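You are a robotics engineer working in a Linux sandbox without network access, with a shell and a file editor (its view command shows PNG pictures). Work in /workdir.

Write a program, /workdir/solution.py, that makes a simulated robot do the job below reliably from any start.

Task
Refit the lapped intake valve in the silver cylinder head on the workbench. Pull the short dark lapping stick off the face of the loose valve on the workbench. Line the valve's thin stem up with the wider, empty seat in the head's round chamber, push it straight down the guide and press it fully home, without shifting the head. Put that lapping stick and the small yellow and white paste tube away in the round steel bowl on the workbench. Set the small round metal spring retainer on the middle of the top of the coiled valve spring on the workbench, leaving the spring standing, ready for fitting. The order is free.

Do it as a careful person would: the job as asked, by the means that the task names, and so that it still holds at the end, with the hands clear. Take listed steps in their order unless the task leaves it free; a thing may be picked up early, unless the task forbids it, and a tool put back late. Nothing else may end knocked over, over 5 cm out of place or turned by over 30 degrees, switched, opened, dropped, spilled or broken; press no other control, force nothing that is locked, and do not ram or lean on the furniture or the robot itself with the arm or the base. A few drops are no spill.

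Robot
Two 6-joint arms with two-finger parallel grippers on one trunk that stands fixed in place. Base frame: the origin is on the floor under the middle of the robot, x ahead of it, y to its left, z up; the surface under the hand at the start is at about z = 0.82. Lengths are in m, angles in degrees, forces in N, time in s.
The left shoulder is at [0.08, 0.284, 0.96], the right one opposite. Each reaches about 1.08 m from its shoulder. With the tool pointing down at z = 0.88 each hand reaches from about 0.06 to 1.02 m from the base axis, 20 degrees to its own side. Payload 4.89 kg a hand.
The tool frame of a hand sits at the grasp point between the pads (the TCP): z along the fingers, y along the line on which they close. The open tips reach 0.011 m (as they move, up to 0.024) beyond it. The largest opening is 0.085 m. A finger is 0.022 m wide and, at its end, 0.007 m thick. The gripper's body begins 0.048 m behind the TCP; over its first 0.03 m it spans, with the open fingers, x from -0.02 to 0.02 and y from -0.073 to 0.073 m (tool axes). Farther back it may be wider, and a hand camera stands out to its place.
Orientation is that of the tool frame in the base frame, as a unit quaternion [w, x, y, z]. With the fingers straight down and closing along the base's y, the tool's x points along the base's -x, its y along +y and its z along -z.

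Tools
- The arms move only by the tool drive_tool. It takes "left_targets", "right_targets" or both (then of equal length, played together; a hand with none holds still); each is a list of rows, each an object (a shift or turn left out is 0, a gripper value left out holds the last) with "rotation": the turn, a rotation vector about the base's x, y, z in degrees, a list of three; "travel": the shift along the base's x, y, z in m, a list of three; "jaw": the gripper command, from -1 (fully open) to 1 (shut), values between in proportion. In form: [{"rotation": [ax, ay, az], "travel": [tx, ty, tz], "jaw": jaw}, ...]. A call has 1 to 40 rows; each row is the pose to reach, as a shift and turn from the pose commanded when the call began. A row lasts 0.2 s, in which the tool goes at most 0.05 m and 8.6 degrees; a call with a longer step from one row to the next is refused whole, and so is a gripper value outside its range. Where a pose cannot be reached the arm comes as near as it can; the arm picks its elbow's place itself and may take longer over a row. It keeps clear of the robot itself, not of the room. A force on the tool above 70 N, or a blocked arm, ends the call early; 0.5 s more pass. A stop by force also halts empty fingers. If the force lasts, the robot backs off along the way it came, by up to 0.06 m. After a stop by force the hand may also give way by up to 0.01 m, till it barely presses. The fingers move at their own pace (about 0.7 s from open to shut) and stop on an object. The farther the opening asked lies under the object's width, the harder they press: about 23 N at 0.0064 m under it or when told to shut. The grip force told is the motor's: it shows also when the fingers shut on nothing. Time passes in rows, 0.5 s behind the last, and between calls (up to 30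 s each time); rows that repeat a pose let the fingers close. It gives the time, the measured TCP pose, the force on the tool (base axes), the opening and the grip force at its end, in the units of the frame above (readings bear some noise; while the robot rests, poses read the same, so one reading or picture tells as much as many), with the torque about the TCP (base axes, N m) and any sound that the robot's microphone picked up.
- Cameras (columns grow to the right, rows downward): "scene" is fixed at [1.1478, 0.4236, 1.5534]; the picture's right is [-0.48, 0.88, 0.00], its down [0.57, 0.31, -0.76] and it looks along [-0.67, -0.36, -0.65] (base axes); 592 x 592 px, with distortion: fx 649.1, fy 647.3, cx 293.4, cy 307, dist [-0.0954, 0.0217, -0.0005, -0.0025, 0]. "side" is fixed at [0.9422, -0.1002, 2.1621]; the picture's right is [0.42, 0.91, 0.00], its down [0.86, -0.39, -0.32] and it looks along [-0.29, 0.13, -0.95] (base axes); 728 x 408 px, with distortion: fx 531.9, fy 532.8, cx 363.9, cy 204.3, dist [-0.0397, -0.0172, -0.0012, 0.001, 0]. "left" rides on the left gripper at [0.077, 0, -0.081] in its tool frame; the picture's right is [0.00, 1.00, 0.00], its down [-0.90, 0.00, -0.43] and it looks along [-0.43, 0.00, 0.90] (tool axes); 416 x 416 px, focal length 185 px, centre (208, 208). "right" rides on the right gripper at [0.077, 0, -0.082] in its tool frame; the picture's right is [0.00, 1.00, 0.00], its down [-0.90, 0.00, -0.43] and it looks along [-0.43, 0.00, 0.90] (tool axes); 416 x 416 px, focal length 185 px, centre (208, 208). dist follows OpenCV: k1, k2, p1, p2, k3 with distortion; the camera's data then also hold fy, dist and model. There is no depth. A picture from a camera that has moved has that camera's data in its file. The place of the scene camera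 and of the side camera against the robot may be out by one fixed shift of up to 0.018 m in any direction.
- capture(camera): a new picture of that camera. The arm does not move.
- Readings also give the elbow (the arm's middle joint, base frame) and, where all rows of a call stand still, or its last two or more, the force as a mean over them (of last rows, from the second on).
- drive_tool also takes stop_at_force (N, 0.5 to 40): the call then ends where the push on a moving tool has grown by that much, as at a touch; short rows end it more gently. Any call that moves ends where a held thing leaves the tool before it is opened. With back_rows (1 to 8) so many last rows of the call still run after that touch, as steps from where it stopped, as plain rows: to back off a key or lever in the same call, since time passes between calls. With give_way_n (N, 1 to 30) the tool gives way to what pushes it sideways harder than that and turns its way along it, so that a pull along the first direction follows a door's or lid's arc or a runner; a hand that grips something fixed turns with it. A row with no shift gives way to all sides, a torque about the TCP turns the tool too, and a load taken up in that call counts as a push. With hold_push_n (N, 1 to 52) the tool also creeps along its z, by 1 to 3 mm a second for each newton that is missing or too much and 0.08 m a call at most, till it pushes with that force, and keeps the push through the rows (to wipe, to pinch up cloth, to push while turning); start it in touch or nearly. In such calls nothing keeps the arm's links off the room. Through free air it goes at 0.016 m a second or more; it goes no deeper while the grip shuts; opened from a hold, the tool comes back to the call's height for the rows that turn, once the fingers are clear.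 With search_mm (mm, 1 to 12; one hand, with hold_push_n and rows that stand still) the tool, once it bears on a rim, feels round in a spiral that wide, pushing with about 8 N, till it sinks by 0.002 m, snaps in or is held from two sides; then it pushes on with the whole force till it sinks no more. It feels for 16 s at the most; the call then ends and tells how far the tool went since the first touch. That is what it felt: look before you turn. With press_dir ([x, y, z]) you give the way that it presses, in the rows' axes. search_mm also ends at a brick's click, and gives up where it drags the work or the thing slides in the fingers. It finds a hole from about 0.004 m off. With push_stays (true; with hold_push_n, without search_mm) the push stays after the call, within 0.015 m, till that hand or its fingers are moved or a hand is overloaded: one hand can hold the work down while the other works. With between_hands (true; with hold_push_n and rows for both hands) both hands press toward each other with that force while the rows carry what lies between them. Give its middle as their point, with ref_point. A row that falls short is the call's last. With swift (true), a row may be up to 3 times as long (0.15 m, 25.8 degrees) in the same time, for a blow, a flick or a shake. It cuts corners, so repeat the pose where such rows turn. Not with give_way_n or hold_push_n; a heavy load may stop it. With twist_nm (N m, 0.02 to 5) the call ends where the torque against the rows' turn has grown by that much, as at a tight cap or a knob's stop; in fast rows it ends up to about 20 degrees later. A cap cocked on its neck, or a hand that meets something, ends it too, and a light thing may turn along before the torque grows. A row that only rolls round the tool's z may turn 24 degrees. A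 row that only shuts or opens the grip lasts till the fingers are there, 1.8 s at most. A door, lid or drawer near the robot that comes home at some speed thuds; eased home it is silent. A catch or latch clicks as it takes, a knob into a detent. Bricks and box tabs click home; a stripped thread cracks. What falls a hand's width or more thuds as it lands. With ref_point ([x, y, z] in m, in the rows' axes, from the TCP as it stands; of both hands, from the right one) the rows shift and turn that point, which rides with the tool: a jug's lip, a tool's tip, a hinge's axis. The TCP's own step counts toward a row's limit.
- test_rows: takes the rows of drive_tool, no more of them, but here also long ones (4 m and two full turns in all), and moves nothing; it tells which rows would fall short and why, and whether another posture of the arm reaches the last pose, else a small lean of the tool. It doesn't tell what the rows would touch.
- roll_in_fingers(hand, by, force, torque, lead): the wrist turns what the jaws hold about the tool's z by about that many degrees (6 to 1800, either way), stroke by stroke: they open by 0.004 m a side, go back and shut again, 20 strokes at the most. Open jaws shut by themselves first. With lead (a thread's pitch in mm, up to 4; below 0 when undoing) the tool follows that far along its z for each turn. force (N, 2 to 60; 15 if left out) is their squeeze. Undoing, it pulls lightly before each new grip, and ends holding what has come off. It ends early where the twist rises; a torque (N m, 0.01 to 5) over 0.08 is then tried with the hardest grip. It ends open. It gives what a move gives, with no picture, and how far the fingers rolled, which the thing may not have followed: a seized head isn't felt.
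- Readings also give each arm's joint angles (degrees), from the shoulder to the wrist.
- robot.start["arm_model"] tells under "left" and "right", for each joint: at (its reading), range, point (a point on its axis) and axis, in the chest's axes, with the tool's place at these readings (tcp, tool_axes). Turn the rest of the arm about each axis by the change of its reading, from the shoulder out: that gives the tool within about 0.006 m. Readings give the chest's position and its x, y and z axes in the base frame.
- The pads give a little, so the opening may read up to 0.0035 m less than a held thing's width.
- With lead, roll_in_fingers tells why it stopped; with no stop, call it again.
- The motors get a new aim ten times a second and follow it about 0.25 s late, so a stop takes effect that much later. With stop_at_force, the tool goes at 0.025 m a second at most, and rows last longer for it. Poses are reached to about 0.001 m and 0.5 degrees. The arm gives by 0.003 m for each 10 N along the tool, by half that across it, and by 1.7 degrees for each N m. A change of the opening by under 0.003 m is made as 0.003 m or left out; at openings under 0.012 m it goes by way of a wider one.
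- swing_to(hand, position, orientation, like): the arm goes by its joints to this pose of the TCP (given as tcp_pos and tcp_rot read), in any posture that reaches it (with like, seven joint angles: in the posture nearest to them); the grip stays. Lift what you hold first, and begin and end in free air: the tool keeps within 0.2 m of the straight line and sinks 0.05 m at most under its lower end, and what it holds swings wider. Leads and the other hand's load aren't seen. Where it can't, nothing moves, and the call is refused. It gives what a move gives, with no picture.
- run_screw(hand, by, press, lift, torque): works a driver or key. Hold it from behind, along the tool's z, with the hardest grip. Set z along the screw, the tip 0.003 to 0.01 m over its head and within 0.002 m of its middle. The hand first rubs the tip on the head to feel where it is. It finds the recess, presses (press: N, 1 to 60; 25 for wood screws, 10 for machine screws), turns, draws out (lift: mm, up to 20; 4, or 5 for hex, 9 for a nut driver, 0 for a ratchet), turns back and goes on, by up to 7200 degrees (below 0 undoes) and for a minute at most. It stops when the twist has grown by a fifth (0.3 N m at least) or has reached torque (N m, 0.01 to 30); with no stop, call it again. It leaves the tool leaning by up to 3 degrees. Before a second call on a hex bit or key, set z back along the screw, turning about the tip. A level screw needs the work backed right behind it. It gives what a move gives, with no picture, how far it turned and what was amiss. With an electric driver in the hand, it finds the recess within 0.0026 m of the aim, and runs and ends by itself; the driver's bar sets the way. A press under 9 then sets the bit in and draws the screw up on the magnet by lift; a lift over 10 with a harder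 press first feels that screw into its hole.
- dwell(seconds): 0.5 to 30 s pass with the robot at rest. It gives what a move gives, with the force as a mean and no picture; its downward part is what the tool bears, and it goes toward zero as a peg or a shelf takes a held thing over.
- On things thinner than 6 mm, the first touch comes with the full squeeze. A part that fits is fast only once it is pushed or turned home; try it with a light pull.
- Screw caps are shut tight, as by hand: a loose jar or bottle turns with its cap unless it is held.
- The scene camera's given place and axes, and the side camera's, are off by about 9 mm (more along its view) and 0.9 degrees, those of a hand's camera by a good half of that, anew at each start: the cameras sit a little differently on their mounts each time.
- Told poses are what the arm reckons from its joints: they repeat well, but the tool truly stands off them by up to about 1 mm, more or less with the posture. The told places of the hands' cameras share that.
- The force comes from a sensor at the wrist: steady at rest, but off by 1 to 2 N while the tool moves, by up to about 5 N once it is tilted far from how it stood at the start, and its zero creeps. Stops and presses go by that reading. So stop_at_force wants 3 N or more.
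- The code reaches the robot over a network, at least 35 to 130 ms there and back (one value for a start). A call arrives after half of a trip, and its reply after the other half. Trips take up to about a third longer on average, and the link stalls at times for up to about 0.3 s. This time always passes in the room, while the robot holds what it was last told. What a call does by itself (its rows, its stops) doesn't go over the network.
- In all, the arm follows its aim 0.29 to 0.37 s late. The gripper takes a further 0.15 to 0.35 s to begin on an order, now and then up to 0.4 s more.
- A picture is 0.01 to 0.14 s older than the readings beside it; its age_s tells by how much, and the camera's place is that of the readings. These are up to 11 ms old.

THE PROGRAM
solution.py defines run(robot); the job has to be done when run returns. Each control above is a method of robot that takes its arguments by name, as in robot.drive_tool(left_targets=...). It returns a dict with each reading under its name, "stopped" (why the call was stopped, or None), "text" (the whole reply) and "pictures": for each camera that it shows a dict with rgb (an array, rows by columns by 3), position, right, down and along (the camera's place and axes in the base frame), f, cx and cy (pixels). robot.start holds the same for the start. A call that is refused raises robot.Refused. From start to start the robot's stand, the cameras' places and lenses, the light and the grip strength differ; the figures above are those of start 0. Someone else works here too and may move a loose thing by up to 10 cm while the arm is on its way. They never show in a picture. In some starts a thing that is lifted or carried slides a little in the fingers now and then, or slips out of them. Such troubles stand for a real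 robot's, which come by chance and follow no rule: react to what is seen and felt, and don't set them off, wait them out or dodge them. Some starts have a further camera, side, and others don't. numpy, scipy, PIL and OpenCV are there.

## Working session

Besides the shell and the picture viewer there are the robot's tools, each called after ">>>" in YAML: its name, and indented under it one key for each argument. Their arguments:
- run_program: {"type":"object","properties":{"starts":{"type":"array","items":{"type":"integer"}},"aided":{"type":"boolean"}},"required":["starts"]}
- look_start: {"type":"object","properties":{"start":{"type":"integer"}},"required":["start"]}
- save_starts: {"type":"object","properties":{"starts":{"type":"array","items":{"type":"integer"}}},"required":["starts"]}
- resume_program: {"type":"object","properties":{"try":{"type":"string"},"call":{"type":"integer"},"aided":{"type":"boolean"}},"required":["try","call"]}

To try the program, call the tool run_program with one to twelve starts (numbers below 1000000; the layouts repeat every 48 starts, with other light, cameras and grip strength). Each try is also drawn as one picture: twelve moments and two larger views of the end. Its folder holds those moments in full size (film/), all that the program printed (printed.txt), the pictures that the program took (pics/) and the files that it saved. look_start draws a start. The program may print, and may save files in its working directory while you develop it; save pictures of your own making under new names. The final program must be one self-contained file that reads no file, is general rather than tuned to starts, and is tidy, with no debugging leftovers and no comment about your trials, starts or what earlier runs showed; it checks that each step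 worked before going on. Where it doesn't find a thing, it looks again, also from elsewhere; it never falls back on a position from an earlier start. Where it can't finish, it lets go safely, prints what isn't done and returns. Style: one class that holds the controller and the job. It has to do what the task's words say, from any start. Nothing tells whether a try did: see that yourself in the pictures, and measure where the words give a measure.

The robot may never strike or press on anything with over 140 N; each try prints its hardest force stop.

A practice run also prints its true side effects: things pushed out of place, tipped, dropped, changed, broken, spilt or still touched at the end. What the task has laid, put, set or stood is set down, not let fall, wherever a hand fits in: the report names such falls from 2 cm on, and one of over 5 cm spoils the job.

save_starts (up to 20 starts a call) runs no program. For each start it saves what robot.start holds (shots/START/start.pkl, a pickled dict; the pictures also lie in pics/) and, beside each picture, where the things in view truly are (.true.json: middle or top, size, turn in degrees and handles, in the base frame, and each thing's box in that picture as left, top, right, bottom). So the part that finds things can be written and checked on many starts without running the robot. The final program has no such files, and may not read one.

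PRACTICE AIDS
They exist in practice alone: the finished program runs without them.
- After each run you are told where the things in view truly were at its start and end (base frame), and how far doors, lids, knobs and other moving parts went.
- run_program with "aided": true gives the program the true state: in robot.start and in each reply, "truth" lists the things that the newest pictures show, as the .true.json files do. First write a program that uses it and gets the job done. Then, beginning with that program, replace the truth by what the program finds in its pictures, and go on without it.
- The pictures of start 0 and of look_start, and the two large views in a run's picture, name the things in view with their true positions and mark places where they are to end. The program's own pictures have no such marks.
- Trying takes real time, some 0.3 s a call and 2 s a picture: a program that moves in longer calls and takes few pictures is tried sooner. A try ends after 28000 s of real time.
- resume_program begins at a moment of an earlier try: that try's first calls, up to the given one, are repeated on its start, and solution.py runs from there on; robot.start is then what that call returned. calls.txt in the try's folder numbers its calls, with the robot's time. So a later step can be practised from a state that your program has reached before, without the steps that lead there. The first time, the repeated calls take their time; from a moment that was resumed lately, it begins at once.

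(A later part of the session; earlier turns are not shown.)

>>> run_program:
  starts: [312001,316805,321609,326413,331217,336021,340825,345629,350433,355237,360041,364845]

```text
start 312001: the program ran to its end; ended at 525 s after 236 calls; force stops 0; side effects: none; picture: runs/035_start312001/film.png
truly, at the start (base frame, m): intake valve middle [0.585, 0.0, 0.835], turned -136.0 degrees; intake valve guide top [0.624, -0.158, 0.834], turned 15.0 degrees; lapping stick middle [0.648, -0.024, 0.829], turned -136.0 degrees; steel wash bowl middle [0.83, -0.04, 0.85], turned -90.0 degrees; valve paste tube middle [0.529, -0.32, 0.829], turned 10.0 degrees; spring retainer middle [0.43, 0.14, 0.823], turned -90.0 degrees; valve spring middle [0.55, 0.18, 0.838], turned -90.0 degrees; exhaust valve middle [0.63, -0.183, 0.867], turned 15.0 degrees; cylinder head middle [0.615, -0.169, 0.865], turned 15.0 degrees; tube cap middle [0.499, -0.32, 0.83], turned 10.0 degrees; steel valve tray middle [0.75, 0.16, 0.842], turned -84.0 degrees; cotton rag middle [0.578, 0.376, 0.821], its own corners [[0.47, 0.482, 0.822], [0.471, 0.267, 0.822], [0.689, 0.268, 0.821], [0.685, 0.488, 0.822]], 98% lying open; wire brush middle [0.658, -0.409, 0.828], turned -110.0 degrees
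truly, at the end (base frame, m): intake valve middle [0.624, -0.158, 0.867], turned -11.0 degrees; lapping stick middle [0.838, -0.059, 0.831], turned -63.0 degrees; steel wash bowl middle [0.831, -0.042, 0.85], turned -90.0 degrees; valve paste tube middle [0.826, -0.028, 0.833], turned 38.0 degrees; spring retainer middle [0.55, 0.179, 0.859], turned -90.0 degrees; valve spring middle [0.55, 0.18, 0.838], turned -90.0 degrees; labelled petrol bottle middle [0.35, -0.8, 0.921], turned -90.0 degrees; cotton rag middle [0.578, 0.376, 0.821], its own corners [[0.47, 0.482, 0.822], [0.471, 0.267, 0.822], [0.689, 0.268, 0.821], [0.685, 0.488, 0.822]], 98% lying open; paint brush middle [0.55, -0.68, 0.827], turned -70.0 degrees; wire brush middle [0.658, -0.409, 0.828], turned -110.0 degrees
truly, parts that move: right workbench drawer slides from 0 (shut) to 320 (open) mm: 0 at the start, 0 to 0 on the way, 0 at the end; left workbench drawer slides from 0 (shut) to 320 (open) mm: 0 at the start, 0 to 0 on the way, 0 at the end
All is done.

start 316805: the program ran to its end; ended at 512 s after 239 calls; force stops 0; side effects: none; picture: runs/035_start316805/film.png
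truly, at the start (base frame, m): intake valve middle [0.585, 0.05, 0.835], turned -136.0 degrees; intake valve guide top [0.624, -0.108, 0.834], turned 15.0 degrees; lapping stick middle [0.648, 0.026, 0.829], turned -136.0 degrees; steel wash bowl middle [0.83, 0.01, 0.85], turned -90.0 degrees; valve paste tube middle [0.529, -0.27, 0.829], turned 10.0 degrees; spring retainer middle [0.43, 0.19, 0.823], turned -90.0 degrees; valve spring middle [0.55, 0.23, 0.838], turned -90.0 degrees; exhaust valve middle [0.63, -0.133, 0.867], turned 15.0 degrees; cylinder head middle [0.615, -0.119, 0.865], turned 15.0 degrees; tube cap middle [0.499, -0.27, 0.83], turned 10.0 degrees; cotton rag middle [0.578, 0.426, 0.821], its own corners [[0.47, 0.532, 0.822], [0.471, 0.317, 0.822], [0.689, 0.318, 0.821], [0.685, 0.538, 0.822]], 98% lying open; wire brush middle [0.658, -0.359, 0.828], turned -110.0 degrees; steel valve tray middle [0.75, 0.21, 0.842], turned -84.0 degrees
truly, at the end (base frame, m): intake valve middle [0.623, -0.108, 0.867], turned -11.0 degrees; lapping stick middle [0.842, -0.009, 0.832], turned 119.0 degrees; steel wash bowl middle [0.831, 0.009, 0.85], turned -90.0 degrees; valve paste tube middle [0.826, 0.022, 0.833], turned 40.0 degrees; spring retainer middle [0.549, 0.23, 0.859], turned -90.0 degrees; valve spring middle [0.55, 0.23, 0.838], turned -90.0 degrees; bottle cap middle [0.35, -0.75, 1.019], turned -90.0 degrees; labelled petrol bottle middle [0.35, -0.75, 0.921], turned -90.0 degrees; cotton rag middle [0.578, 0.426, 0.821], its own corners [[0.47, 0.532, 0.822], [0.471, 0.317, 0.822], [0.689, 0.318, 0.821], [0.685, 0.538, 0.822]], 98% lying open; paint brush middle [0.55, -0.63, 0.827], turned -70.0 degrees; wire brush middle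 [0.658, -0.359, 0.828], turned -110.0 degrees
truly, parts that move: right workbench drawer slides from 0 (shut) to 320 (open) mm: 0 at the start, 0 to 0 on the way, 0 at the end; left workbench drawer slides from 0 (shut) to 320 (open) mm: 0 at the start, 0 to 0 on the way, 0 at the end
All is done.

start 321609: the program ran to its end; ended at 564 s after 264 calls; force stops 0; side effects: none; picture: runs/035_start321609/film.png
truly, at the start (base frame, m): intake valve middle [0.585, 0.1, 0.835], turned -136.0 degrees; intake valve guide top [0.624, -0.058, 0.834], turned 15.0 degrees; lapping stick middle [0.648, 0.076, 0.829], turned -136.0 degrees; steel wash bowl middle [0.83, 0.06, 0.85], turned -90.0 degrees; valve paste tube middle [0.529, -0.22, 0.829], turned 10.0 degrees; spring retainer middle [0.43, 0.24, 0.823], turned -90.0 degrees; valve spring middle [0.55, 0.28, 0.838], turned -90.0 degrees; exhaust valve middle [0.63, -0.083, 0.867], turned 15.0 degrees; cylinder head middle [0.615, -0.069, 0.865], turned 15.0 degrees; steel valve tray middle [0.75, 0.26, 0.842], turned -84.0 degrees; tube cap middle [0.499, -0.22, 0.83], turned 10.0 degrees; cotton rag middle [0.578, 0.476, 0.821], its own corners [[0.47, 0.583, 0.822], [0.471, 0.367, 0.822], [0.689, 0.368, 0.821], [0.685, 0.588, 0.822]], 98% lying open; wire brush middle [0.658, -0.309, 0.828], turned -110.0 degrees; torch middle [0.88, 0.47, 0.842], turned -75.0 degrees
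truly, at the end (base frame, m): intake valve middle [0.623, -0.058, 0.867], turned -11.0 degrees; intake valve guide top [0.624, -0.058, 0.834], turned 15.0 degrees; lapping stick middle [0.842, 0.042, 0.831], turned 122.0 degrees; steel wash bowl middle [0.83, 0.06, 0.85], turned -90.0 degrees; valve paste tube middle [0.827, 0.07, 0.833], turned 43.0 degrees; spring retainer middle [0.551, 0.28, 0.859], turned -90.0 degrees; valve spring middle [0.55, 0.28, 0.838], turned -90.0 degrees; bottle cap middle [0.35, -0.7, 1.019], turned -90.0 degrees; labelled petrol bottle middle [0.35, -0.7, 0.921], turned -90.0 degrees; paint brush middle [0.55, -0.58, 0.827], turned -70.0 degrees; cotton rag middle [0.578, 0.476, 0.821], its own corners [[0.47, 0.583, 0.822], [0.471, 0.367, 0.822], [0.689, 0.368, 0.821], [0.685, 0.588, 0.822]], 98% lying open; wire brush middle [0.658, -0.309, 0.828], turned -110.0 degrees
truly, parts that move: right workbench drawer slides from 0 (shut) to 320 (open) mm: 0 at the start, 0 to 0 on the way, 0 at the end; left workbench drawer slides from 0 (shut) to 320 (open) mm: 0 at the start, 0 to 0 on the way, 0 at the end
Trouble: the tube slipped out of the right hand.
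All is done.

start 326413: the program ran to its end; ended at 513 s after 240 calls; force stops 0; side effects: none; picture: runs/035_start326413/film.png
truly, at the start (base frame, m): intake valve middle [0.585, 0.0, 0.835], turned -136.0 degrees; intake valve guide top [0.624, -0.158, 0.834], turned 15.0 degrees; lapping stick middle [0.648, -0.024, 0.829], turned -136.0 degrees; steel wash bowl middle [0.83, -0.04, 0.85], turned -90.0 degrees; valve paste tube middle [0.529, -0.32, 0.829], turned 10.0 degrees; spring retainer middle [0.43, 0.14, 0.823], turned -90.0 degrees; valve spring middle [0.55, 0.18, 0.838], turned -90.0 degrees; exhaust valve middle [0.63, -0.183, 0.867], turned 15.0 degrees; cylinder head middle [0.615, -0.169, 0.865], turned 15.0 degrees; tube cap middle [0.499, -0.32, 0.83], turned 10.0 degrees; wire brush middle [0.658, -0.409, 0.828], turned -110.0 degrees; cotton rag middle [0.578, 0.376, 0.821], its own corners [[0.47, 0.482, 0.822], [0.471, 0.267, 0.822], [0.689, 0.268, 0.821], [0.685, 0.488, 0.822]], 98% lying open; steel valve tray middle [0.75, 0.16, 0.842], turned -84.0 degrees; oil can middle [0.87, -0.45, 0.913], turned 70.0 degrees
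truly, at the end (base frame, m): intake valve middle [0.624, -0.158, 0.867], turned -11.0 degrees; lapping stick middle [0.838, -0.058, 0.831], turned -62.0 degrees; steel wash bowl middle [0.831, -0.041, 0.85], turned -90.0 degrees; valve paste tube middle [0.826, -0.028, 0.833], turned 38.0 degrees; spring retainer middle [0.55, 0.18, 0.859], turned -89.0 degrees; valve spring middle [0.55, 0.18, 0.838], turned -90.0 degrees; bottle cap middle [0.35, -0.8, 1.019], turned -90.0 degrees; labelled petrol bottle middle [0.35, -0.8, 0.921], turned -90.0 degrees; cotton rag middle [0.578, 0.376, 0.821], its own corners [[0.47, 0.482, 0.822], [0.471, 0.267, 0.822], [0.689, 0.268, 0.821], [0.685, 0.488, 0.822]], 98% lying open; paint brush middle [0.55, -0.68, 0.827], turned -70.0 degrees; wire brush middle [0.658, -0.409, 0.828], turned -110.0 degrees
truly, parts that move: right workbench drawer slides from 0 (shut) to 320 (open) mm: 0 at the start, 0 to 0 on the way, 0 at the end; left workbench drawer slides from 0 (shut) to 320 (open) mm: 0 at the start, 0 to 0 on the way, 0 at the end
All is done.

start 331217: the program ran to its end; ended at 522 s after 237 calls; force stops 0; side effects: none; picture: runs/035_start331217/film.png
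truly, at the start (base frame, m): intake valve middle [0.585, 0.05, 0.835], turned -136.0 degrees; lapping stick middle [0.648, 0.026, 0.829], turned -136.0 degrees; steel wash bowl middle [0.83, 0.01, 0.85], turned -90.0 degrees; valve paste tube middle [0.529, -0.27, 0.829], turned 10.0 degrees; spring retainer middle [0.43, 0.19, 0.823], turned -90.0 degrees; valve spring middle [0.55, 0.23, 0.838], turned -90.0 degrees; wire brush middle [0.658, -0.359, 0.828], turned -110.0 degrees; exhaust valve middle [0.63, -0.133, 0.867], turned 15.0 degrees; cylinder head middle [0.615, -0.119, 0.865], turned 15.0 degrees; tube cap middle [0.499, -0.27, 0.83], turned 10.0 degrees; oil can middle [0.87, -0.4, 0.913], turned 70.0 degrees; cotton rag middle [0.578, 0.426, 0.821], its own corners [[0.47, 0.532, 0.822], [0.471, 0.317, 0.822], [0.689, 0.318, 0.821], [0.685, 0.538, 0.822]], 98% lying open; steel valve tray middle [0.75, 0.21, 0.842], turned -84.0 degrees; funnel middle [0.85, -0.61, 0.882], turned -90.0 degrees; paint brush middle [0.55, -0.63, 0.827], turned -70.0 degrees
truly, at the end (base frame, m): intake valve middle [0.624, -0.108, 0.867], turned -16.0 degrees; lapping stick middle [0.842, -0.011, 0.831], turned 120.0 degrees; steel wash bowl middle [0.831, 0.008, 0.85], turned -90.0 degrees; valve paste tube middle [0.825, 0.02, 0.833], turned 42.0 degrees; spring retainer middle [0.55, 0.23, 0.859], turned -90.0 degrees; valve spring middle [0.55, 0.23, 0.838], turned -90.0 degrees; bottle cap middle [0.35, -0.75, 1.019], turned -90.0 degrees; labelled petrol bottle middle [0.35, -0.75, 0.921], turned -90.0 degrees; cotton rag middle [0.578, 0.426, 0.821], its own corners [[0.47, 0.532, 0.822], [0.471, 0.317, 0.822], [0.689, 0.318, 0.821], [0.685, 0.538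, 0.822]], 98% lying open; paint brush middle [0.55, -0.63, 0.827], turned -70.0 degrees; wire brush middle [0.658, -0.359, 0.828], turned -110.0 degrees
truly, parts that move: left workbench drawer slides from 0 (shut) to 320 (open) mm: 0 at the start, 0 to 0 on the way, 0 at the end; right workbench drawer slides from 0 (shut) to 320 (open) mm: 0 at the start, 0 to 0 on the way, 0 at the end
All is done.

start 336021: the program ran to its end; ended at 507 s after 242 calls; force stops 0; side effects: none; picture: runs/035_start336021/film.png
truly, at the start (base frame, m): intake valve middle [0.585, 0.1, 0.835], turned -136.0 degrees; intake valve guide top [0.624, -0.058, 0.834], turned 15.0 degrees; lapping stick middle [0.648, 0.076, 0.829], turned -136.0 degrees; steel wash bowl middle [0.83, 0.06, 0.85], turned -90.0 degrees; valve paste tube middle [0.529, -0.22, 0.829], turned 10.0 degrees; spring retainer middle [0.43, 0.24, 0.823], turned -90.0 degrees; valve spring middle [0.55, 0.28, 0.838], turned -90.0 degrees; exhaust valve middle [0.63, -0.083, 0.867], turned 15.0 degrees; cylinder head middle [0.615, -0.069, 0.865], turned 15.0 degrees; tube cap middle [0.499, -0.22, 0.83], turned 10.0 degrees; wire brush middle [0.658, -0.309, 0.828], turned -110.0 degrees; steel valve tray middle [0.75, 0.26, 0.842], turned -84.0 degrees; cotton rag middle [0.578, 0.476, 0.821], its own corners [[0.47, 0.582, 0.822], [0.471, 0.367, 0.822], [0.689, 0.368, 0.821], [0.685, 0.588, 0.822]], 98% lying open; oil can middle [0.87, -0.35, 0.913], turned 70.0 degrees
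truly, at the end (base frame, m): intake valve middle [0.624, -0.058, 0.867], turned -11.0 degrees; intake valve guide top [0.624, -0.058, 0.834], turned 15.0 degrees; lapping stick middle [0.842, 0.043, 0.832], turned 123.0 degrees; steel wash bowl middle [0.83, 0.059, 0.85], turned -90.0 degrees; valve paste tube middle [0.827, 0.071, 0.833], turned 43.0 degrees; spring retainer middle [0.55, 0.28, 0.859], turned -90.0 degrees; valve spring middle [0.55, 0.28, 0.838], turned -90.0 degrees; bottle cap middle [0.35, -0.7, 1.019], turned -90.0 degrees; labelled petrol bottle middle [0.35, -0.7, 0.921], turned -90.0 degrees; paint brush middle [0.55, -0.58, 0.827], turned -70.0 degrees; cotton rag middle [0.578, 0.476, 0.821], its own corners [[0.47, 0.582, 0.822], [0.471, 0.367, 0.822], [0.689, 0.368, 0.821], [0.685, 0.588, 0.822]], 98% lying open; wire brush middle [0.658, -0.309, 0.828], turned -110.0 degrees
truly, parts that move: left workbench drawer slides from 0 (shut) to 320 (open) mm: 0 at the start, 0 to 0 on the way, 0 at the end
All is done.

start 340825: the program ran to its end; ended at 594 s after 282 calls; force stops 0; side effects: none; picture: runs/035_start340825/film.png
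truly, at the start (base frame, m): intake valve middle [0.585, 0.0, 0.835], turned -136.0 degrees; intake valve guide top [0.624, -0.158, 0.834], turned 15.0 degrees; lapping stick middle [0.648, -0.024, 0.829], turned -136.0 degrees; steel wash bowl middle [0.83, -0.04, 0.85], turned -90.0 degrees; valve paste tube middle [0.529, -0.32, 0.829], turned 10.0 degrees; spring retainer middle [0.43, 0.14, 0.823], turned -90.0 degrees; valve spring middle [0.55, 0.18, 0.838], turned -90.0 degrees; exhaust valve middle [0.63, -0.183, 0.867], turned 15.0 degrees; cotton rag middle [0.578, 0.376, 0.821], its own corners [[0.47, 0.482, 0.822], [0.471, 0.267, 0.822], [0.689, 0.268, 0.821], [0.685, 0.488, 0.822]], 98% lying open; cylinder head middle [0.615, -0.169, 0.865], turned 15.0 degrees; steel valve tray middle [0.75, 0.16, 0.842], turned -84.0 degrees; tube cap middle [0.499, -0.32, 0.83], turned 10.0 degrees; wire brush middle [0.658, -0.409, 0.828], turned -110.0 degrees
truly, at the end (base frame, m): intake valve middle [0.624, -0.158, 0.867], turned -10.0 degrees; lapping stick middle [0.838, -0.06, 0.832], turned -64.0 degrees; steel wash bowl middle [0.83, -0.04, 0.85], turned -90.0 degrees; valve paste tube middle [0.828, -0.028, 0.833], turned 38.0 degrees; spring retainer middle [0.549, 0.18, 0.859], turned -90.0 degrees; valve spring middle [0.55, 0.18, 0.838], turned -90.0 degrees; bottle cap middle [0.35, -0.8, 1.019], turned -90.0 degrees; labelled petrol bottle middle [0.35, -0.8, 0.921], turned -90.0 degrees; cotton rag middle [0.578, 0.376, 0.821], its own corners [[0.47, 0.482, 0.822], [0.471, 0.267, 0.822], [0.689, 0.268, 0.821], [0.685, 0.488, 0.822]], 98% lying open; paint brush middle [0.55, -0.68, 0.827], turned -70.0 degrees; wire brush middle [0.658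, -0.409, 0.828], turned -110.0 degrees
truly, parts that move: left workbench drawer slides from 0 (shut) to 320 (open) mm: 0 at the start, 0 to 0 on the way, 0 at the end; right workbench drawer slides from 0 (shut) to 320 (open) mm: 0 at the start, 0 to 0 on the way, 0 at the end
All is done.

start 345629: the program ran to its end; ended at 514 s after 235 calls; force stops 0; side effects: none; picture: runs/035_start345629/film.png
truly, at the start (base frame, m): intake valve middle [0.585, 0.05, 0.835], turned -136.0 degrees; intake valve guide top [0.624, -0.108, 0.834], turned 15.0 degrees; lapping stick middle [0.648, 0.026, 0.829], turned -136.0 degrees; steel wash bowl middle [0.83, 0.01, 0.85], turned -90.0 degrees; valve paste tube middle [0.529, -0.27, 0.829], turned 10.0 degrees; spring retainer middle [0.43, 0.19, 0.823], turned -90.0 degrees; valve spring middle [0.55, 0.23, 0.838], turned -90.0 degrees; exhaust valve middle [0.63, -0.133, 0.867], turned 15.0 degrees; tube cap middle [0.499, -0.27, 0.83], turned 10.0 degrees; cylinder head middle [0.615, -0.119, 0.865], turned 15.0 degrees; cotton rag middle [0.578, 0.426, 0.821], its own corners [[0.47, 0.532, 0.822], [0.471, 0.317, 0.822], [0.689, 0.318, 0.821], [0.685, 0.538, 0.822]], 98% lying open; wire brush middle [0.658, -0.359, 0.828], turned -110.0 degrees; steel valve tray middle [0.75, 0.21, 0.842], turned -84.0 degrees; torch middle [0.88, 0.42, 0.842], turned -75.0 degrees
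truly, at the end (base frame, m): intake valve middle [0.624, -0.108, 0.867], turned -15.0 degrees; intake valve guide top [0.624, -0.108, 0.834], turned 15.0 degrees; lapping stick middle [0.841, -0.009, 0.831], turned 120.0 degrees; steel wash bowl middle [0.83, 0.01, 0.85], turned -90.0 degrees; valve paste tube middle [0.827, 0.022, 0.833], turned 41.0 degrees; spring retainer middle [0.55, 0.23, 0.859], turned -90.0 degrees; valve spring middle [0.55, 0.23, 0.838], turned -90.0 degrees; labelled petrol bottle middle [0.35, -0.75, 0.921], turned -90.0 degrees; paint brush middle [0.55, -0.63, 0.827], turned -70.0 degrees; cotton rag middle [0.578, 0.426, 0.821], its own corners [[0.47, 0.532, 0.822], [0.471, 0.317, 0.822], [0.689, 0.318, 0.821], [0.685, 0.538, 0.822]], 98% lying open; wire brush middle [0.658, -0.359, 0.828], turned -110.0 degrees
truly, parts that move: left workbench drawer slides from 0 (shut) to 320 (open) mm: 0 at the start, 0 to 0 on the way, 0 at the end
All is done.

start 350433: the program ran to its end; ended at 506 s after 234 calls; force stops 0; side effects: none; picture: runs/035_start350433/film.png
truly, at the start (base frame, m): intake valve middle [0.585, 0.05, 0.835], turned -136.0 degrees; intake valve guide top [0.624, -0.108, 0.834], turned 15.0 degrees; lapping stick middle [0.648, 0.026, 0.829], turned -136.0 degrees; steel wash bowl middle [0.83, 0.01, 0.85], turned -90.0 degrees; valve paste tube middle [0.529, -0.27, 0.829], turned 10.0 degrees; spring retainer middle [0.43, 0.19, 0.823], turned -90.0 degrees; valve spring middle [0.55, 0.23, 0.838], turned -90.0 degrees; exhaust valve middle [0.63, -0.133, 0.867], turned 15.0 degrees; cylinder head middle [0.615, -0.119, 0.865], turned 15.0 degrees; tube cap middle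 [0.499, -0.27, 0.83], turned 10.0 degrees; wire brush middle [0.658, -0.359, 0.828], turned -110.0 degrees; cotton rag middle [0.578, 0.426, 0.821], its own corners [[0.47, 0.532, 0.822], [0.471, 0.317, 0.822], [0.689, 0.318, 0.821], [0.685, 0.538, 0.822]], 98% lying open; oil can middle [0.87, -0.4, 0.913], turned 70.0 degrees; steel valve tray middle [0.75, 0.21, 0.842], turned -84.0 degrees; paint brush middle [0.55, -0.63, 0.827], turned -70.0 degrees
truly, at the end (base frame, m): intake valve middle [0.624, -0.108, 0.867], turned -11.0 degrees; intake valve guide top [0.624, -0.108, 0.834], turned 15.0 degrees; lapping stick middle [0.842, -0.01, 0.832], turned 119.0 degrees; steel wash bowl middle [0.83, 0.009, 0.85], turned -90.0 degrees; valve paste tube middle [0.827, 0.02, 0.833], turned 40.0 degrees; spring retainer middle [0.55, 0.23, 0.859], turned -90.0 degrees; valve spring middle [0.55, 0.23, 0.838], turned -90.0 degrees; bottle cap middle [0.35, -0.75, 1.019], turned -90.0 degrees; labelled petrol bottle middle [0.35, -0.75, 0.921], turned -90.0 degrees; cotton rag middle [0.578, 0.426, 0.821], its own corners [[0.47, 0.532, 0.822], [0.471, 0.317, 0.822], [0.689, 0.318, 0.821], [0.685, 0.538, 0.822]], 98% lying open; paint brush middle [0.55, -0.63, 0.827], turned -70.0 degrees; wire brush middle [0.658, -0.359, 0.828], turned -110.0 degrees
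truly, parts that move: right workbench drawer slides from 0 (shut) to 320 (open) mm: 0 at the start, 0 to 0 on the way, 0 at the end; left workbench drawer slides from 0 (shut) to 320 (open) mm: 0 at the start, 0 to 0 on the way, 0 at the end
All is done.

start 355237: the program ran to its end; ended at 617 s after 296 calls; force stops 0; side effects: none; picture: runs/035_start355237/film.png
truly, at the start (base frame, m): intake valve middle [0.585, 0.05, 0.835], turned -136.0 degrees; intake valve guide top [0.624, -0.108, 0.834], turned 15.0 degrees; lapping stick middle [0.648, 0.026, 0.829], turned -136.0 degrees; steel wash bowl middle [0.83, 0.01, 0.85], turned -90.0 degrees; valve paste tube middle [0.529, -0.27, 0.829], turned 10.0 degrees; spring retainer middle [0.43, 0.19, 0.823], turned -90.0 degrees; valve spring middle [0.55, 0.23, 0.838], turned -90.0 degrees; exhaust valve middle [0.63, -0.133, 0.867], turned 15.0 degrees; cylinder head middle [0.615, -0.119, 0.865], turned 15.0 degrees; wire brush middle [0.658, -0.359, 0.828], turned -110.0 degrees; tube cap middle [0.499, -0.27, 0.83], turned 10.0 degrees; oil can middle [0.87, -0.4, 0.913], turned 70.0 degrees; steel valve tray middle [0.75, 0.21, 0.842], turned -84.0 degrees; cotton rag middle [0.578, 0.426, 0.821], its own corners [[0.47, 0.532, 0.822], [0.471, 0.317, 0.822], [0.689, 0.318, 0.821], [0.685, 0.538, 0.822]], 98% lying open; paint brush middle [0.55, -0.63, 0.827], turned -70.0 degrees
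truly, at the end (base frame, m): intake valve middle [0.624, -0.108, 0.867], turned 56.0 degrees; intake valve guide top [0.624, -0.108, 0.834], turned 15.0 degrees; lapping stick middle [0.839, -0.004, 0.832], turned 120.0 degrees; steel wash bowl middle [0.828, 0.012, 0.85], turned -90.0 degrees; valve paste tube middle [0.828, 0.011, 0.833], turned 49.0 degrees; spring retainer middle [0.55, 0.23, 0.859], turned -90.0 degrees; valve spring middle [0.55, 0.23, 0.838], turned -90.0 degrees; bottle cap middle [0.35, -0.75, 1.019], turned -90.0 degrees; labelled petrol bottle middle [0.35, -0.75, 0.921], turned -90.0 degrees; cotton rag middle [0.578, 0.426, 0.821], its own corners [[0.47, 0.532, 0.822], [0.471, 0.317, 0.822], [0.689, 0.318, 0.821], [0.685, 0.538, 0.822]], 98% lying open; paint brush middle [0.55, -0.63, 0.827], turned -70.0 degrees; wire brush middle [0.658, -0.359, 0.828], turned -110.0 degrees
truly, parts that move: left workbench drawer slides from 0 (shut) to 320 (open) mm: 0 at the start, 0 to 0 on the way, 0 at the end
Trouble: the tube slipped out of the right hand.
Trouble: the tube slipped out of the right hand.
Trouble: the valve and stick slipped out of the left hand.
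Trouble: the valve and stick slipped out of the left hand.
All is done.

start 360041: the program ran to its end; ended at 525 s after 237 calls; force stops 0; side effects: none; picture: runs/035_start360041/film.png
truly, at the start (base frame, m): intake valve middle [0.585, 0.05, 0.835], turned -136.0 degrees; intake valve guide top [0.624, -0.108, 0.834], turned 15.0 degrees; lapping stick middle [0.648, 0.026, 0.829], turned -136.0 degrees; steel wash bowl middle [0.83, 0.01, 0.85], turned -90.0 degrees; valve paste tube middle [0.529, -0.27, 0.829], turned 10.0 degrees; spring retainer middle [0.43, 0.19, 0.823], turned -90.0 degrees; valve spring middle [0.55, 0.23, 0.838], turned -90.0 degrees; exhaust valve middle [0.63, -0.133, 0.867], turned 15.0 degrees; cylinder head middle [0.615, -0.119, 0.865], turned 15.0 degrees; tube cap middle [0.499, -0.27, 0.83], turned 10.0 degrees; cotton rag middle [0.578, 0.426, 0.821], its own corners [[0.47, 0.532, 0.822], [0.471, 0.317, 0.822], [0.689, 0.318, 0.821], [0.685, 0.538, 0.822]], 98% lying open; steel valve tray middle [0.75, 0.21, 0.842], turned -84.0 degrees; wire brush middle [0.658, -0.359, 0.828], turned -110.0 degrees
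truly, at the end (base frame, m): intake valve middle [0.624, -0.108, 0.867], turned -16.0 degrees; lapping stick middle [0.842, -0.007, 0.831], turned 119.0 degrees; steel wash bowl middle [0.83, 0.01, 0.85], turned -90.0 degrees; valve paste tube middle [0.825, 0.021, 0.833], turned 40.0 degrees; spring retainer middle [0.55, 0.23, 0.859], turned -90.0 degrees; valve spring middle [0.55, 0.23, 0.838], turned -90.0 degrees; bottle cap middle [0.35, -0.75, 1.019], turned -90.0 degrees; labelled petrol bottle middle [0.35, -0.75, 0.921], turned -90.0 degrees; cotton rag middle [0.578, 0.426, 0.821], its own corners [[0.47, 0.532, 0.822], [0.471, 0.317, 0.822], [0.689, 0.318, 0.821], [0.685, 0.538, 0.822]], 98% lying open; paint brush middle [0.55, -0.63, 0.827], turned -70.0 degrees; wire brush middle [0.658, -0.359, 0.828], turned -110.0 degrees
truly, parts that move: left workbench drawer slides from 0 (shut) to 320 (open) mm: 0 at the start, 0 to 0 on the way, 0 at the end
All is done.

start 364845: the program ran to its end; ended at 626 s after 288 calls; force stops 0; side effects: none; picture: runs/035_start364845/film.png
truly, at the start (base frame, m): intake valve middle [0.585, 0.05, 0.835], turned -136.0 degrees; intake valve guide top [0.624, -0.108, 0.834], turned 15.0 degrees; lapping stick middle [0.648, 0.026, 0.829], turned -136.0 degrees; steel wash bowl middle [0.83, 0.01, 0.85], turned -90.0 degrees; valve paste tube middle [0.529, -0.27, 0.829], turned 10.0 degrees; spring retainer middle [0.43, 0.19, 0.823], turned -90.0 degrees; valve spring middle [0.55, 0.23, 0.838], turned -90.0 degrees; exhaust valve middle [0.63, -0.133, 0.867], turned 15.0 degrees; cylinder head middle [0.615, -0.119, 0.865], turned 15.0 degrees; cotton rag middle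 [0.578, 0.426, 0.821], its own corners [[0.47, 0.533, 0.822], [0.471, 0.317, 0.822], [0.689, 0.318, 0.821], [0.685, 0.538, 0.822]], 98% lying open; steel valve tray middle [0.75, 0.21, 0.842], turned -84.0 degrees; tube cap middle [0.499, -0.27, 0.83], turned 10.0 degrees; wire brush middle [0.658, -0.359, 0.828], turned -110.0 degrees; torch middle [0.88, 0.42, 0.842], turned -75.0 degrees
truly, at the end (base frame, m): intake valve middle [0.624, -0.108, 0.867], turned -89.0 degrees; intake valve guide top [0.624, -0.108, 0.834], turned 15.0 degrees; lapping stick middle [0.842, -0.012, 0.831], turned 120.0 degrees; steel wash bowl middle [0.831, 0.007, 0.85], turned -89.0 degrees; valve paste tube middle [0.825, 0.02, 0.833], turned 42.0 degrees; spring retainer middle [0.55, 0.23, 0.859], turned -90.0 degrees; valve spring middle [0.55, 0.23, 0.838], turned -90.0 degrees; bottle cap middle [0.35, -0.75, 1.019], turned -90.0 degrees; labelled petrol bottle middle [0.35, -0.75, 0.921], turned -90.0 degrees; cotton rag middle [0.578, 0.426, 0.821], its own corners [[0.47, 0.533, 0.822], [0.471, 0.317, 0.822], [0.689, 0.318, 0.821], [0.685, 0.538, 0.822]], 98% lying open; paint brush middle [0.55, -0.63, 0.827], turned -70.0 degrees; wire brush middle [0.658, -0.359, 0.828], turned -110.0 degrees
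truly, parts that move: left workbench drawer slides from 0 (shut) to 320 (open) mm: 0 at the start, 0 to 0 on the way, 0 at the end; right workbench drawer slides from 0 (shut) to 320 (open) mm: 0 at the start, 0 to 0 on the way, 0 at the end
Trouble: the valve slipped out of the right hand.
All is done.
```

View /workdir/runs/035_start355237/film.png

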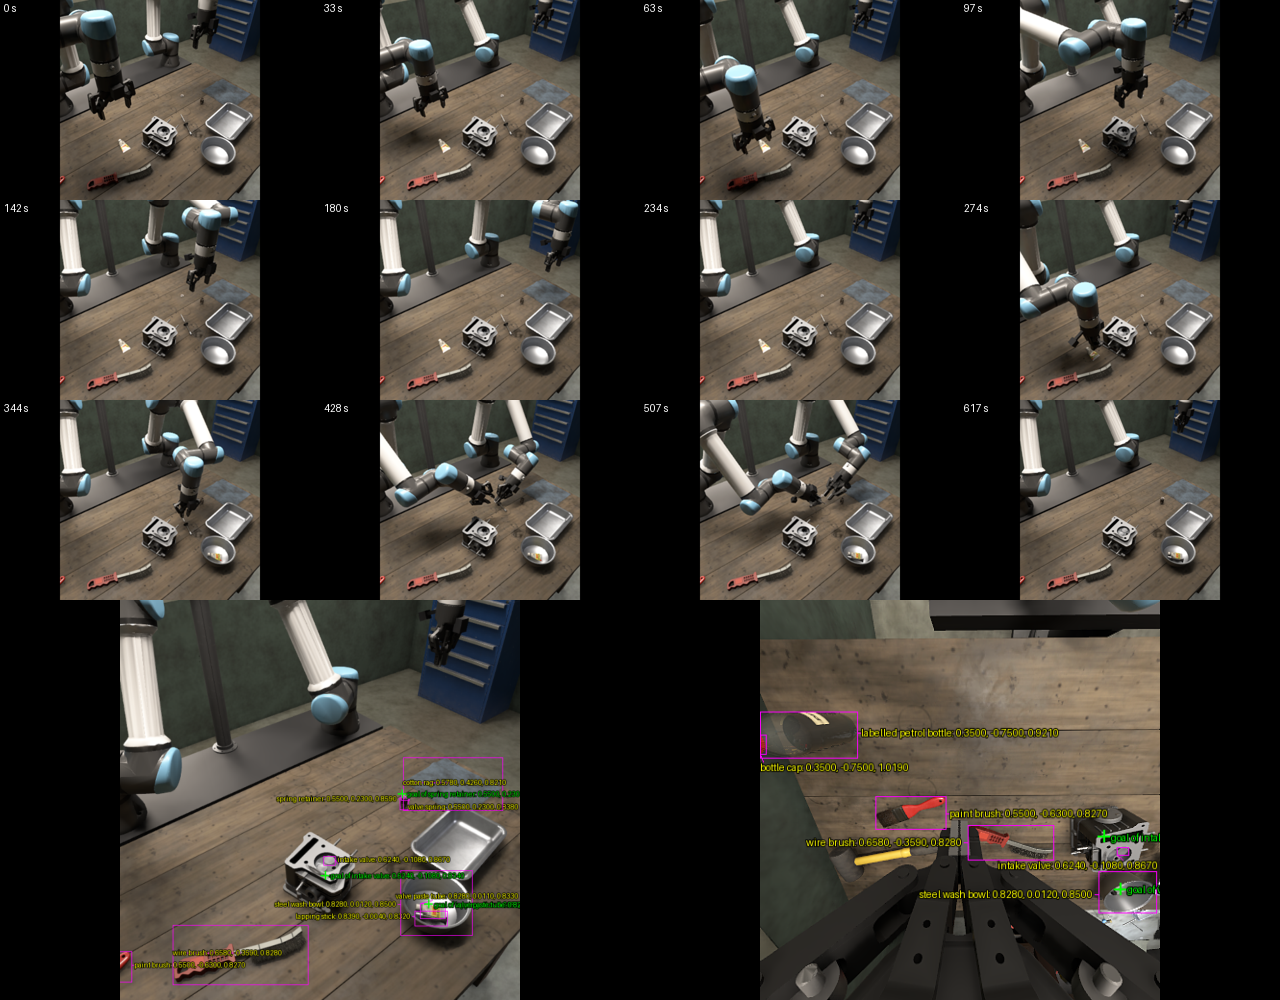

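View /workdir/runs/035_start340825/film.png

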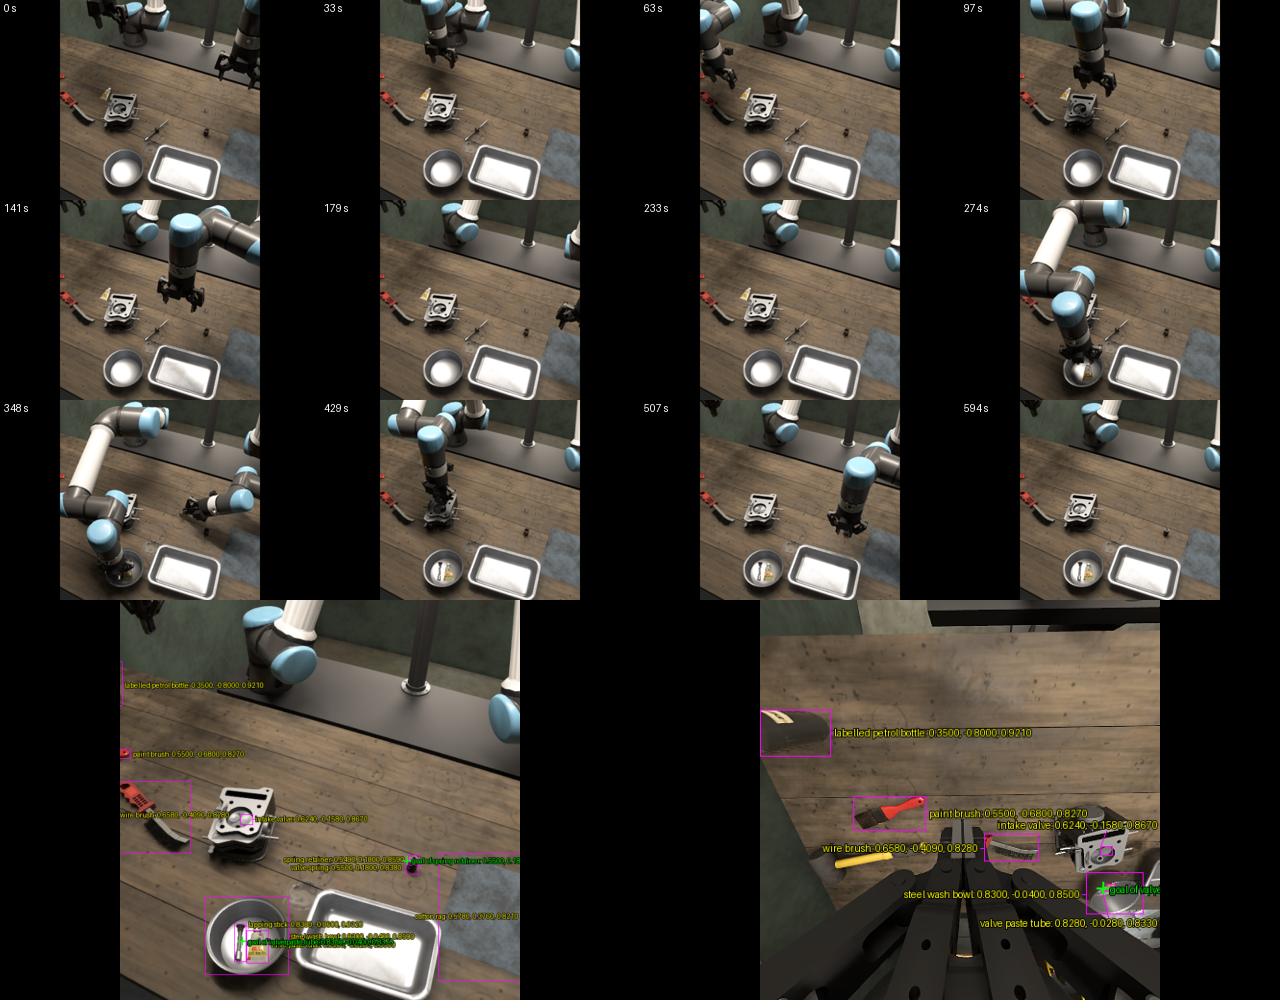

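```bash
cd /workdir; cmp dev/final_v4.py solution.py && echo same; for d in runs/033_* runs/035_*; do echo "== $d slips=$(grep -c slipped $d/printed.txt)"; grep -v slipped $d/printed.txt; done; echo; cat runs/033_*/printed.txt runs/035_*/printed.txt | sort | uniq -c; echo; for s in 340825 326413 364845; do echo $s; grep -c search_mm runs/035_start$s/calls.txt; done; head -5 runs/035_start340825/calls.txt
```

```text
same
== runs/033_start201612 slips=1
All is done.
== runs/033_start206413 slips=0
All is done.
== runs/033_start211214 slips=5
Trouble: the left hand cannot get at the valve and stick.
All is done.
== runs/033_start216015 slips=0
All is done.
== runs/033_start220816 slips=1
All is done.
== runs/033_start225617 slips=0
All is done.
== runs/033_start230418 slips=3
All is done.
== runs/033_start235219 slips=0
All is done.
== runs/033_start240020 slips=2
All is done.
== runs/033_start244821 slips=0
All is done.
== runs/033_start249622 slips=5
All is done.
== runs/033_start254447 slips=4
Trouble: the stem does not go down the guide.
All is done.
== runs/035_start312001 slips=0
All is done.
== runs/035_start316805 slips=0
All is done.
== runs/035_start321609 slips=1
All is done.
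== runs/035_start326413 slips=0
All is done.
== runs/035_start331217 slips=0
All is done.
== runs/035_start336021 slips=0
All is done.
== runs/035_start340825 slips=0
All is done.
== runs/035_start345629 slips=0
All is done.
== runs/035_start350433 slips=0
All is done.
== runs/035_start355237 slips=4
All is done.
== runs/035_start360041 slips=0
All is done.
== runs/035_start364845 slips=1
All is done.

     24 All is done.
      1 Trouble: the left hand cannot get at the valve and stick.
      2 Trouble: the retainer slipped out of the left hand.
      1 Trouble: the stem does not go down the guide.
      9 Trouble: the tube slipped out of the right hand.
      9 Trouble: the valve and stick slipped out of the left hand.
      4 Trouble: the valve slipped out of the left hand.
      3 Trouble: the valve slipped out of the right hand.

340825
0
326413
0
364845
0
1 3.8 s drive_tool
2 4.8 s dwell
3 4.9 s capture
4 8.6 s drive_tool
5 9.7 s dwell
```

```bash
cd /workdir; awk '$1>=195' runs/035_start340825/calls.txt | paste - - - - | column -t | head -40; echo; awk '$1>=195' runs/035_start326413/calls.txt | paste - - - - | column -t; ls runs/035_start340825/pics/*.png | tail -32; grep -n "def set_retainer" -A48 solution.py
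```

```text
runs/035_start340825/pics/116_right.png
runs/035_start340825/pics/122_right.png
runs/035_start340825/pics/130_right.png
runs/035_start340825/pics/139_right.png
runs/035_start340825/pics/145_left.png
runs/035_start340825/pics/150_left.png
runs/035_start340825/pics/161_right.png
runs/035_start340825/pics/170_right.png
runs/035_start340825/pics/179_right.png
runs/035_start340825/pics/186_left.png
runs/035_start340825/pics/190_right.png
runs/035_start340825/pics/193_right.png
runs/035_start340825/pics/201_left.png
runs/035_start340825/pics/205_left.png
runs/035_start340825/pics/210_left.png
runs/035_start340825/pics/217_right.png
runs/035_start340825/pics/237_right.png
runs/035_start340825/pics/243_left.png
runs/035_start340825/pics/246_left.png
runs/035_start340825/pics/250_left.png
runs/035_start340825/pics/257_left.png
runs/035_start340825/pics/263_left.png
runs/035_start340825/pics/268_left.png
runs/035_start340825/pics/274_left.png
runs/035_start340825/pics/279_left.png
runs/035_start340825/pics/284_left.png
runs/035_start340825/pics/290_left.png
runs/035_start340825/pics/294_left.png
runs/035_start340825/pics/297_left.png
runs/035_start340825/pics/301_left.png
runs/035_start340825/pics/307_left.png
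runs/035_start340825/pics/317_left.png
1298:    def set_retainer(self, name):
1299-        hand = self.holder(name) or 'left'
1300-        for _ in range(6):
1301-            if hand not in self.loads:
1302-                if (place := self.retainer_on_spring(hand)) is None:
1303-                    self.find('spring', hand)
1304-                    hand = self.pick_up(name, hand)
1305-                elif apart(place, self.places['spring']) < 1.5 * MM:
1306-                    return
1307-                else:
1308-                    self.places[name] = place
1309-                    self.take(hand, name, self.choose(hand, self.grasps(name)))
1310-            if self.width(hand) > 0.016:
1311-                self.turn_over(hand)
1312-                continue
1313-            top = at(self.places['spring']) + RESTS[name][0] * MM * Z
1314-            pose = self.choose(hand, [pose_of(top, turn(Z * yaw)) @ inverse(self.grips[hand]) for yaw in YAWS])
1315-            self.travel(hand, shift(z=0.018) @ pose @ shift(-0.025))
1316-            if self.still_there(hand, 'spring', 0.003) is None:
1317-                self.find('spring', hand)
1318-            else:
1319-                self.move(hand, shift(z=0.016) @ pose, pace=0.015)
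1320-                self.set_down(hand, pose, 0.008)
1321-        raise RuntimeError('the retainer is not on the middle of the spring')
1322-
1323-    # ------------------------------------------------------------ the whole job
1324-
1325-    def get_ready(self):
1326-        """Set up the cameras, look the bench over and find what the hands must keep clear of."""
1327-        for hand in SIDES:
1328-            self.calibrate(hand)
1329-            self.park(hand)
1330-        sightings = {name: [] for name in OUTLINES if name not in PARTED}
1331-        for view in self.sweep(np.array([0.36, -0.33, TABLE])):
1332-            for name in sightings:
1333-                sightings[name] += spot_all(view, name)
1334-        self.sightings = {name: likely(name, sightings[name]) for name in sightings}
1335-        for name, hand in (('head', 'right'), ('bowl', 'right'), ('spring', 'left')):
1336-            self.attempt(self.find, name, hand)
1337-
1338-    def clear_hands(self, keep=()):
1339-        """Lay down all loads but those to keep, and take the empty hands out of the way."""
1340-        self.litter[:] = 0
1341-        for hand in SIDES:
1342-            if hand not in self.loads and self.tool(hand)[2, 3] < TABLE + 0.15:
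1343-                self.attempt(self.back_off, hand, 0.04)
1344-            self.park(hand)
1345-        for hand, name in list(self.loads.items()):
1346-            if name not in keep:bash: column: command not found
bash: column: command not found
```

```bash
cd /workdir; for s in 340825 326413; do echo $s; awk '$1>=200{printf "%s:%s:%s  ", $1,$2,substr($4,1,4)}' runs/035_start$s/calls.txt | fold -w 200; echo; done
python3 - <<'E'
import glob
from PIL import Image, ImageDraw
fs=[f for f in sorted(glob.glob('runs/035_start340825/pics/*_left.png')) if int(f.split('/')[-1][:3])>=243]
W=5;H=(len(fs)+W-1)//W
im=Image.new('RGB',(W*320,H*320))
for i,f in enumerate(fs):
    t=Image.open(f).convert('RGB').crop((108,130,308,330)).resize((320,320),Image.LANCZOS)
    ImageDraw.Draw(t).text((4,4),f.split('/')[-1],fill=(255,255,0))
    im.paste(t,(i%W*320,i//W*320))
im.save('dev/check_340825.png')
E
```

```text
340825
200:450.2:driv  201:451.5:driv  202:452.6:dwel  203:452.6:capt  204:456.5:driv  205:459.6:driv  206:464.7:driv  207:466.4:driv  208:467.4:dwel  209:467.5:capt  210:468.9:driv  211:470.0:dwel  212:470.
1:capt  213:471.4:driv  214:472.3:driv  215:473.4:dwel  216:473.4:capt  217:475.9:driv  218:480.2:driv  219:485.2:driv  220:488.3:driv  221:489.4:dwel  222:489.4:capt  223:491.9:driv  224:496.1:driv  
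225:501.2:driv  226:504.3:driv  227:505.3:dwel  228:505.4:capt  229:507.0:driv  230:508.4:driv  231:509.5:dwel  232:509.6:capt  233:511.3:driv  234:515.5:driv  235:520.6:driv  236:521.7:driv  237:522.
7:dwel  238:522.8:capt  239:525.3:driv  240:529.6:driv  241:530.8:driv  242:531.9:dwel  243:532.0:capt  244:534.3:driv  245:536.0:driv  246:537.0:dwel  247:537.1:capt  248:539.1:driv  249:544.1:driv  
250:545.6:driv  251:550.1:driv  252:551.1:dwel  253:551.2:capt  254:552.9:driv  255:557.9:driv  256:559.0:dwel  257:559.1:capt  258:561.1:driv  259:562.2:dwel  260:562.2:capt  261:563.9:driv  262:565.
0:dwel  263:565.0:capt  264:567.9:driv  265:569.4:driv  266:570.9:driv  267:573.8:driv  268:574.8:dwel  269:574.9:capt  270:576.1:driv  271:577.4:driv  272:580.1:driv  273:581.4:driv  274:582.6:driv  
275:583.7:driv  276:585.0:driv  277:586.6:driv  278:587.7:dwel  279:587.8:capt  280:589.3:driv  281:590.8:driv  282:593.7:driv  
326413
200:450.0:driv  201:450.9:driv  202:455.7:driv  203:457.0:driv  204:458.0:driv  205:459.3:driv  206:460.4:dwel  207:460.4:capt  208:464.3:driv  209:467.5:driv  210:472.7:driv  211:474.4:driv  212:475.
5:dwel  213:475.5:capt  214:477.1:driv  215:478.2:dwel  216:478.2:capt  217:480.3:driv  218:481.4:driv  219:482.5:dwel  220:482.6:capt  221:484.6:driv  222:485.6:dwel  223:485.7:capt  224:488.6:driv  
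225:490.0:driv  226:491.6:driv  227:494.5:driv  228:495.6:dwel  229:495.6:capt  230:496.9:driv  231:498.3:driv  232:501.3:driv  233:503.1:driv  234:504.4:driv  235:505.8:driv  236:506.9:dwel  237:506.
9:capt  238:508.5:driv  239:510.1:driv  240:513.1:driv  
```

View /workdir/dev/check_340825.png

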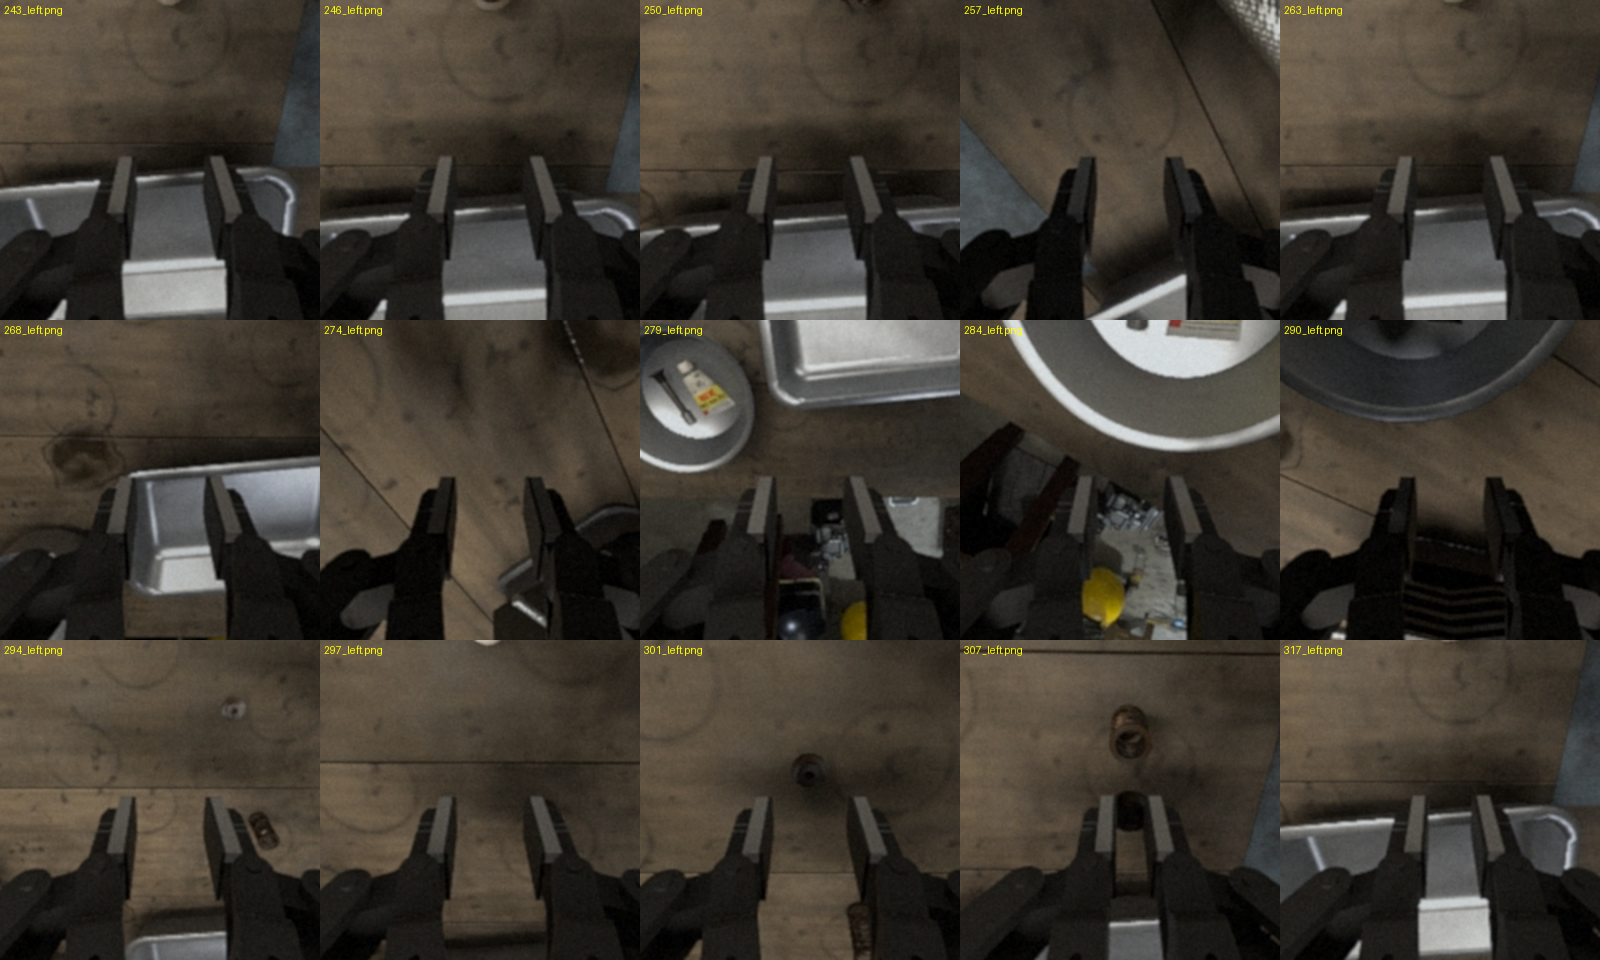

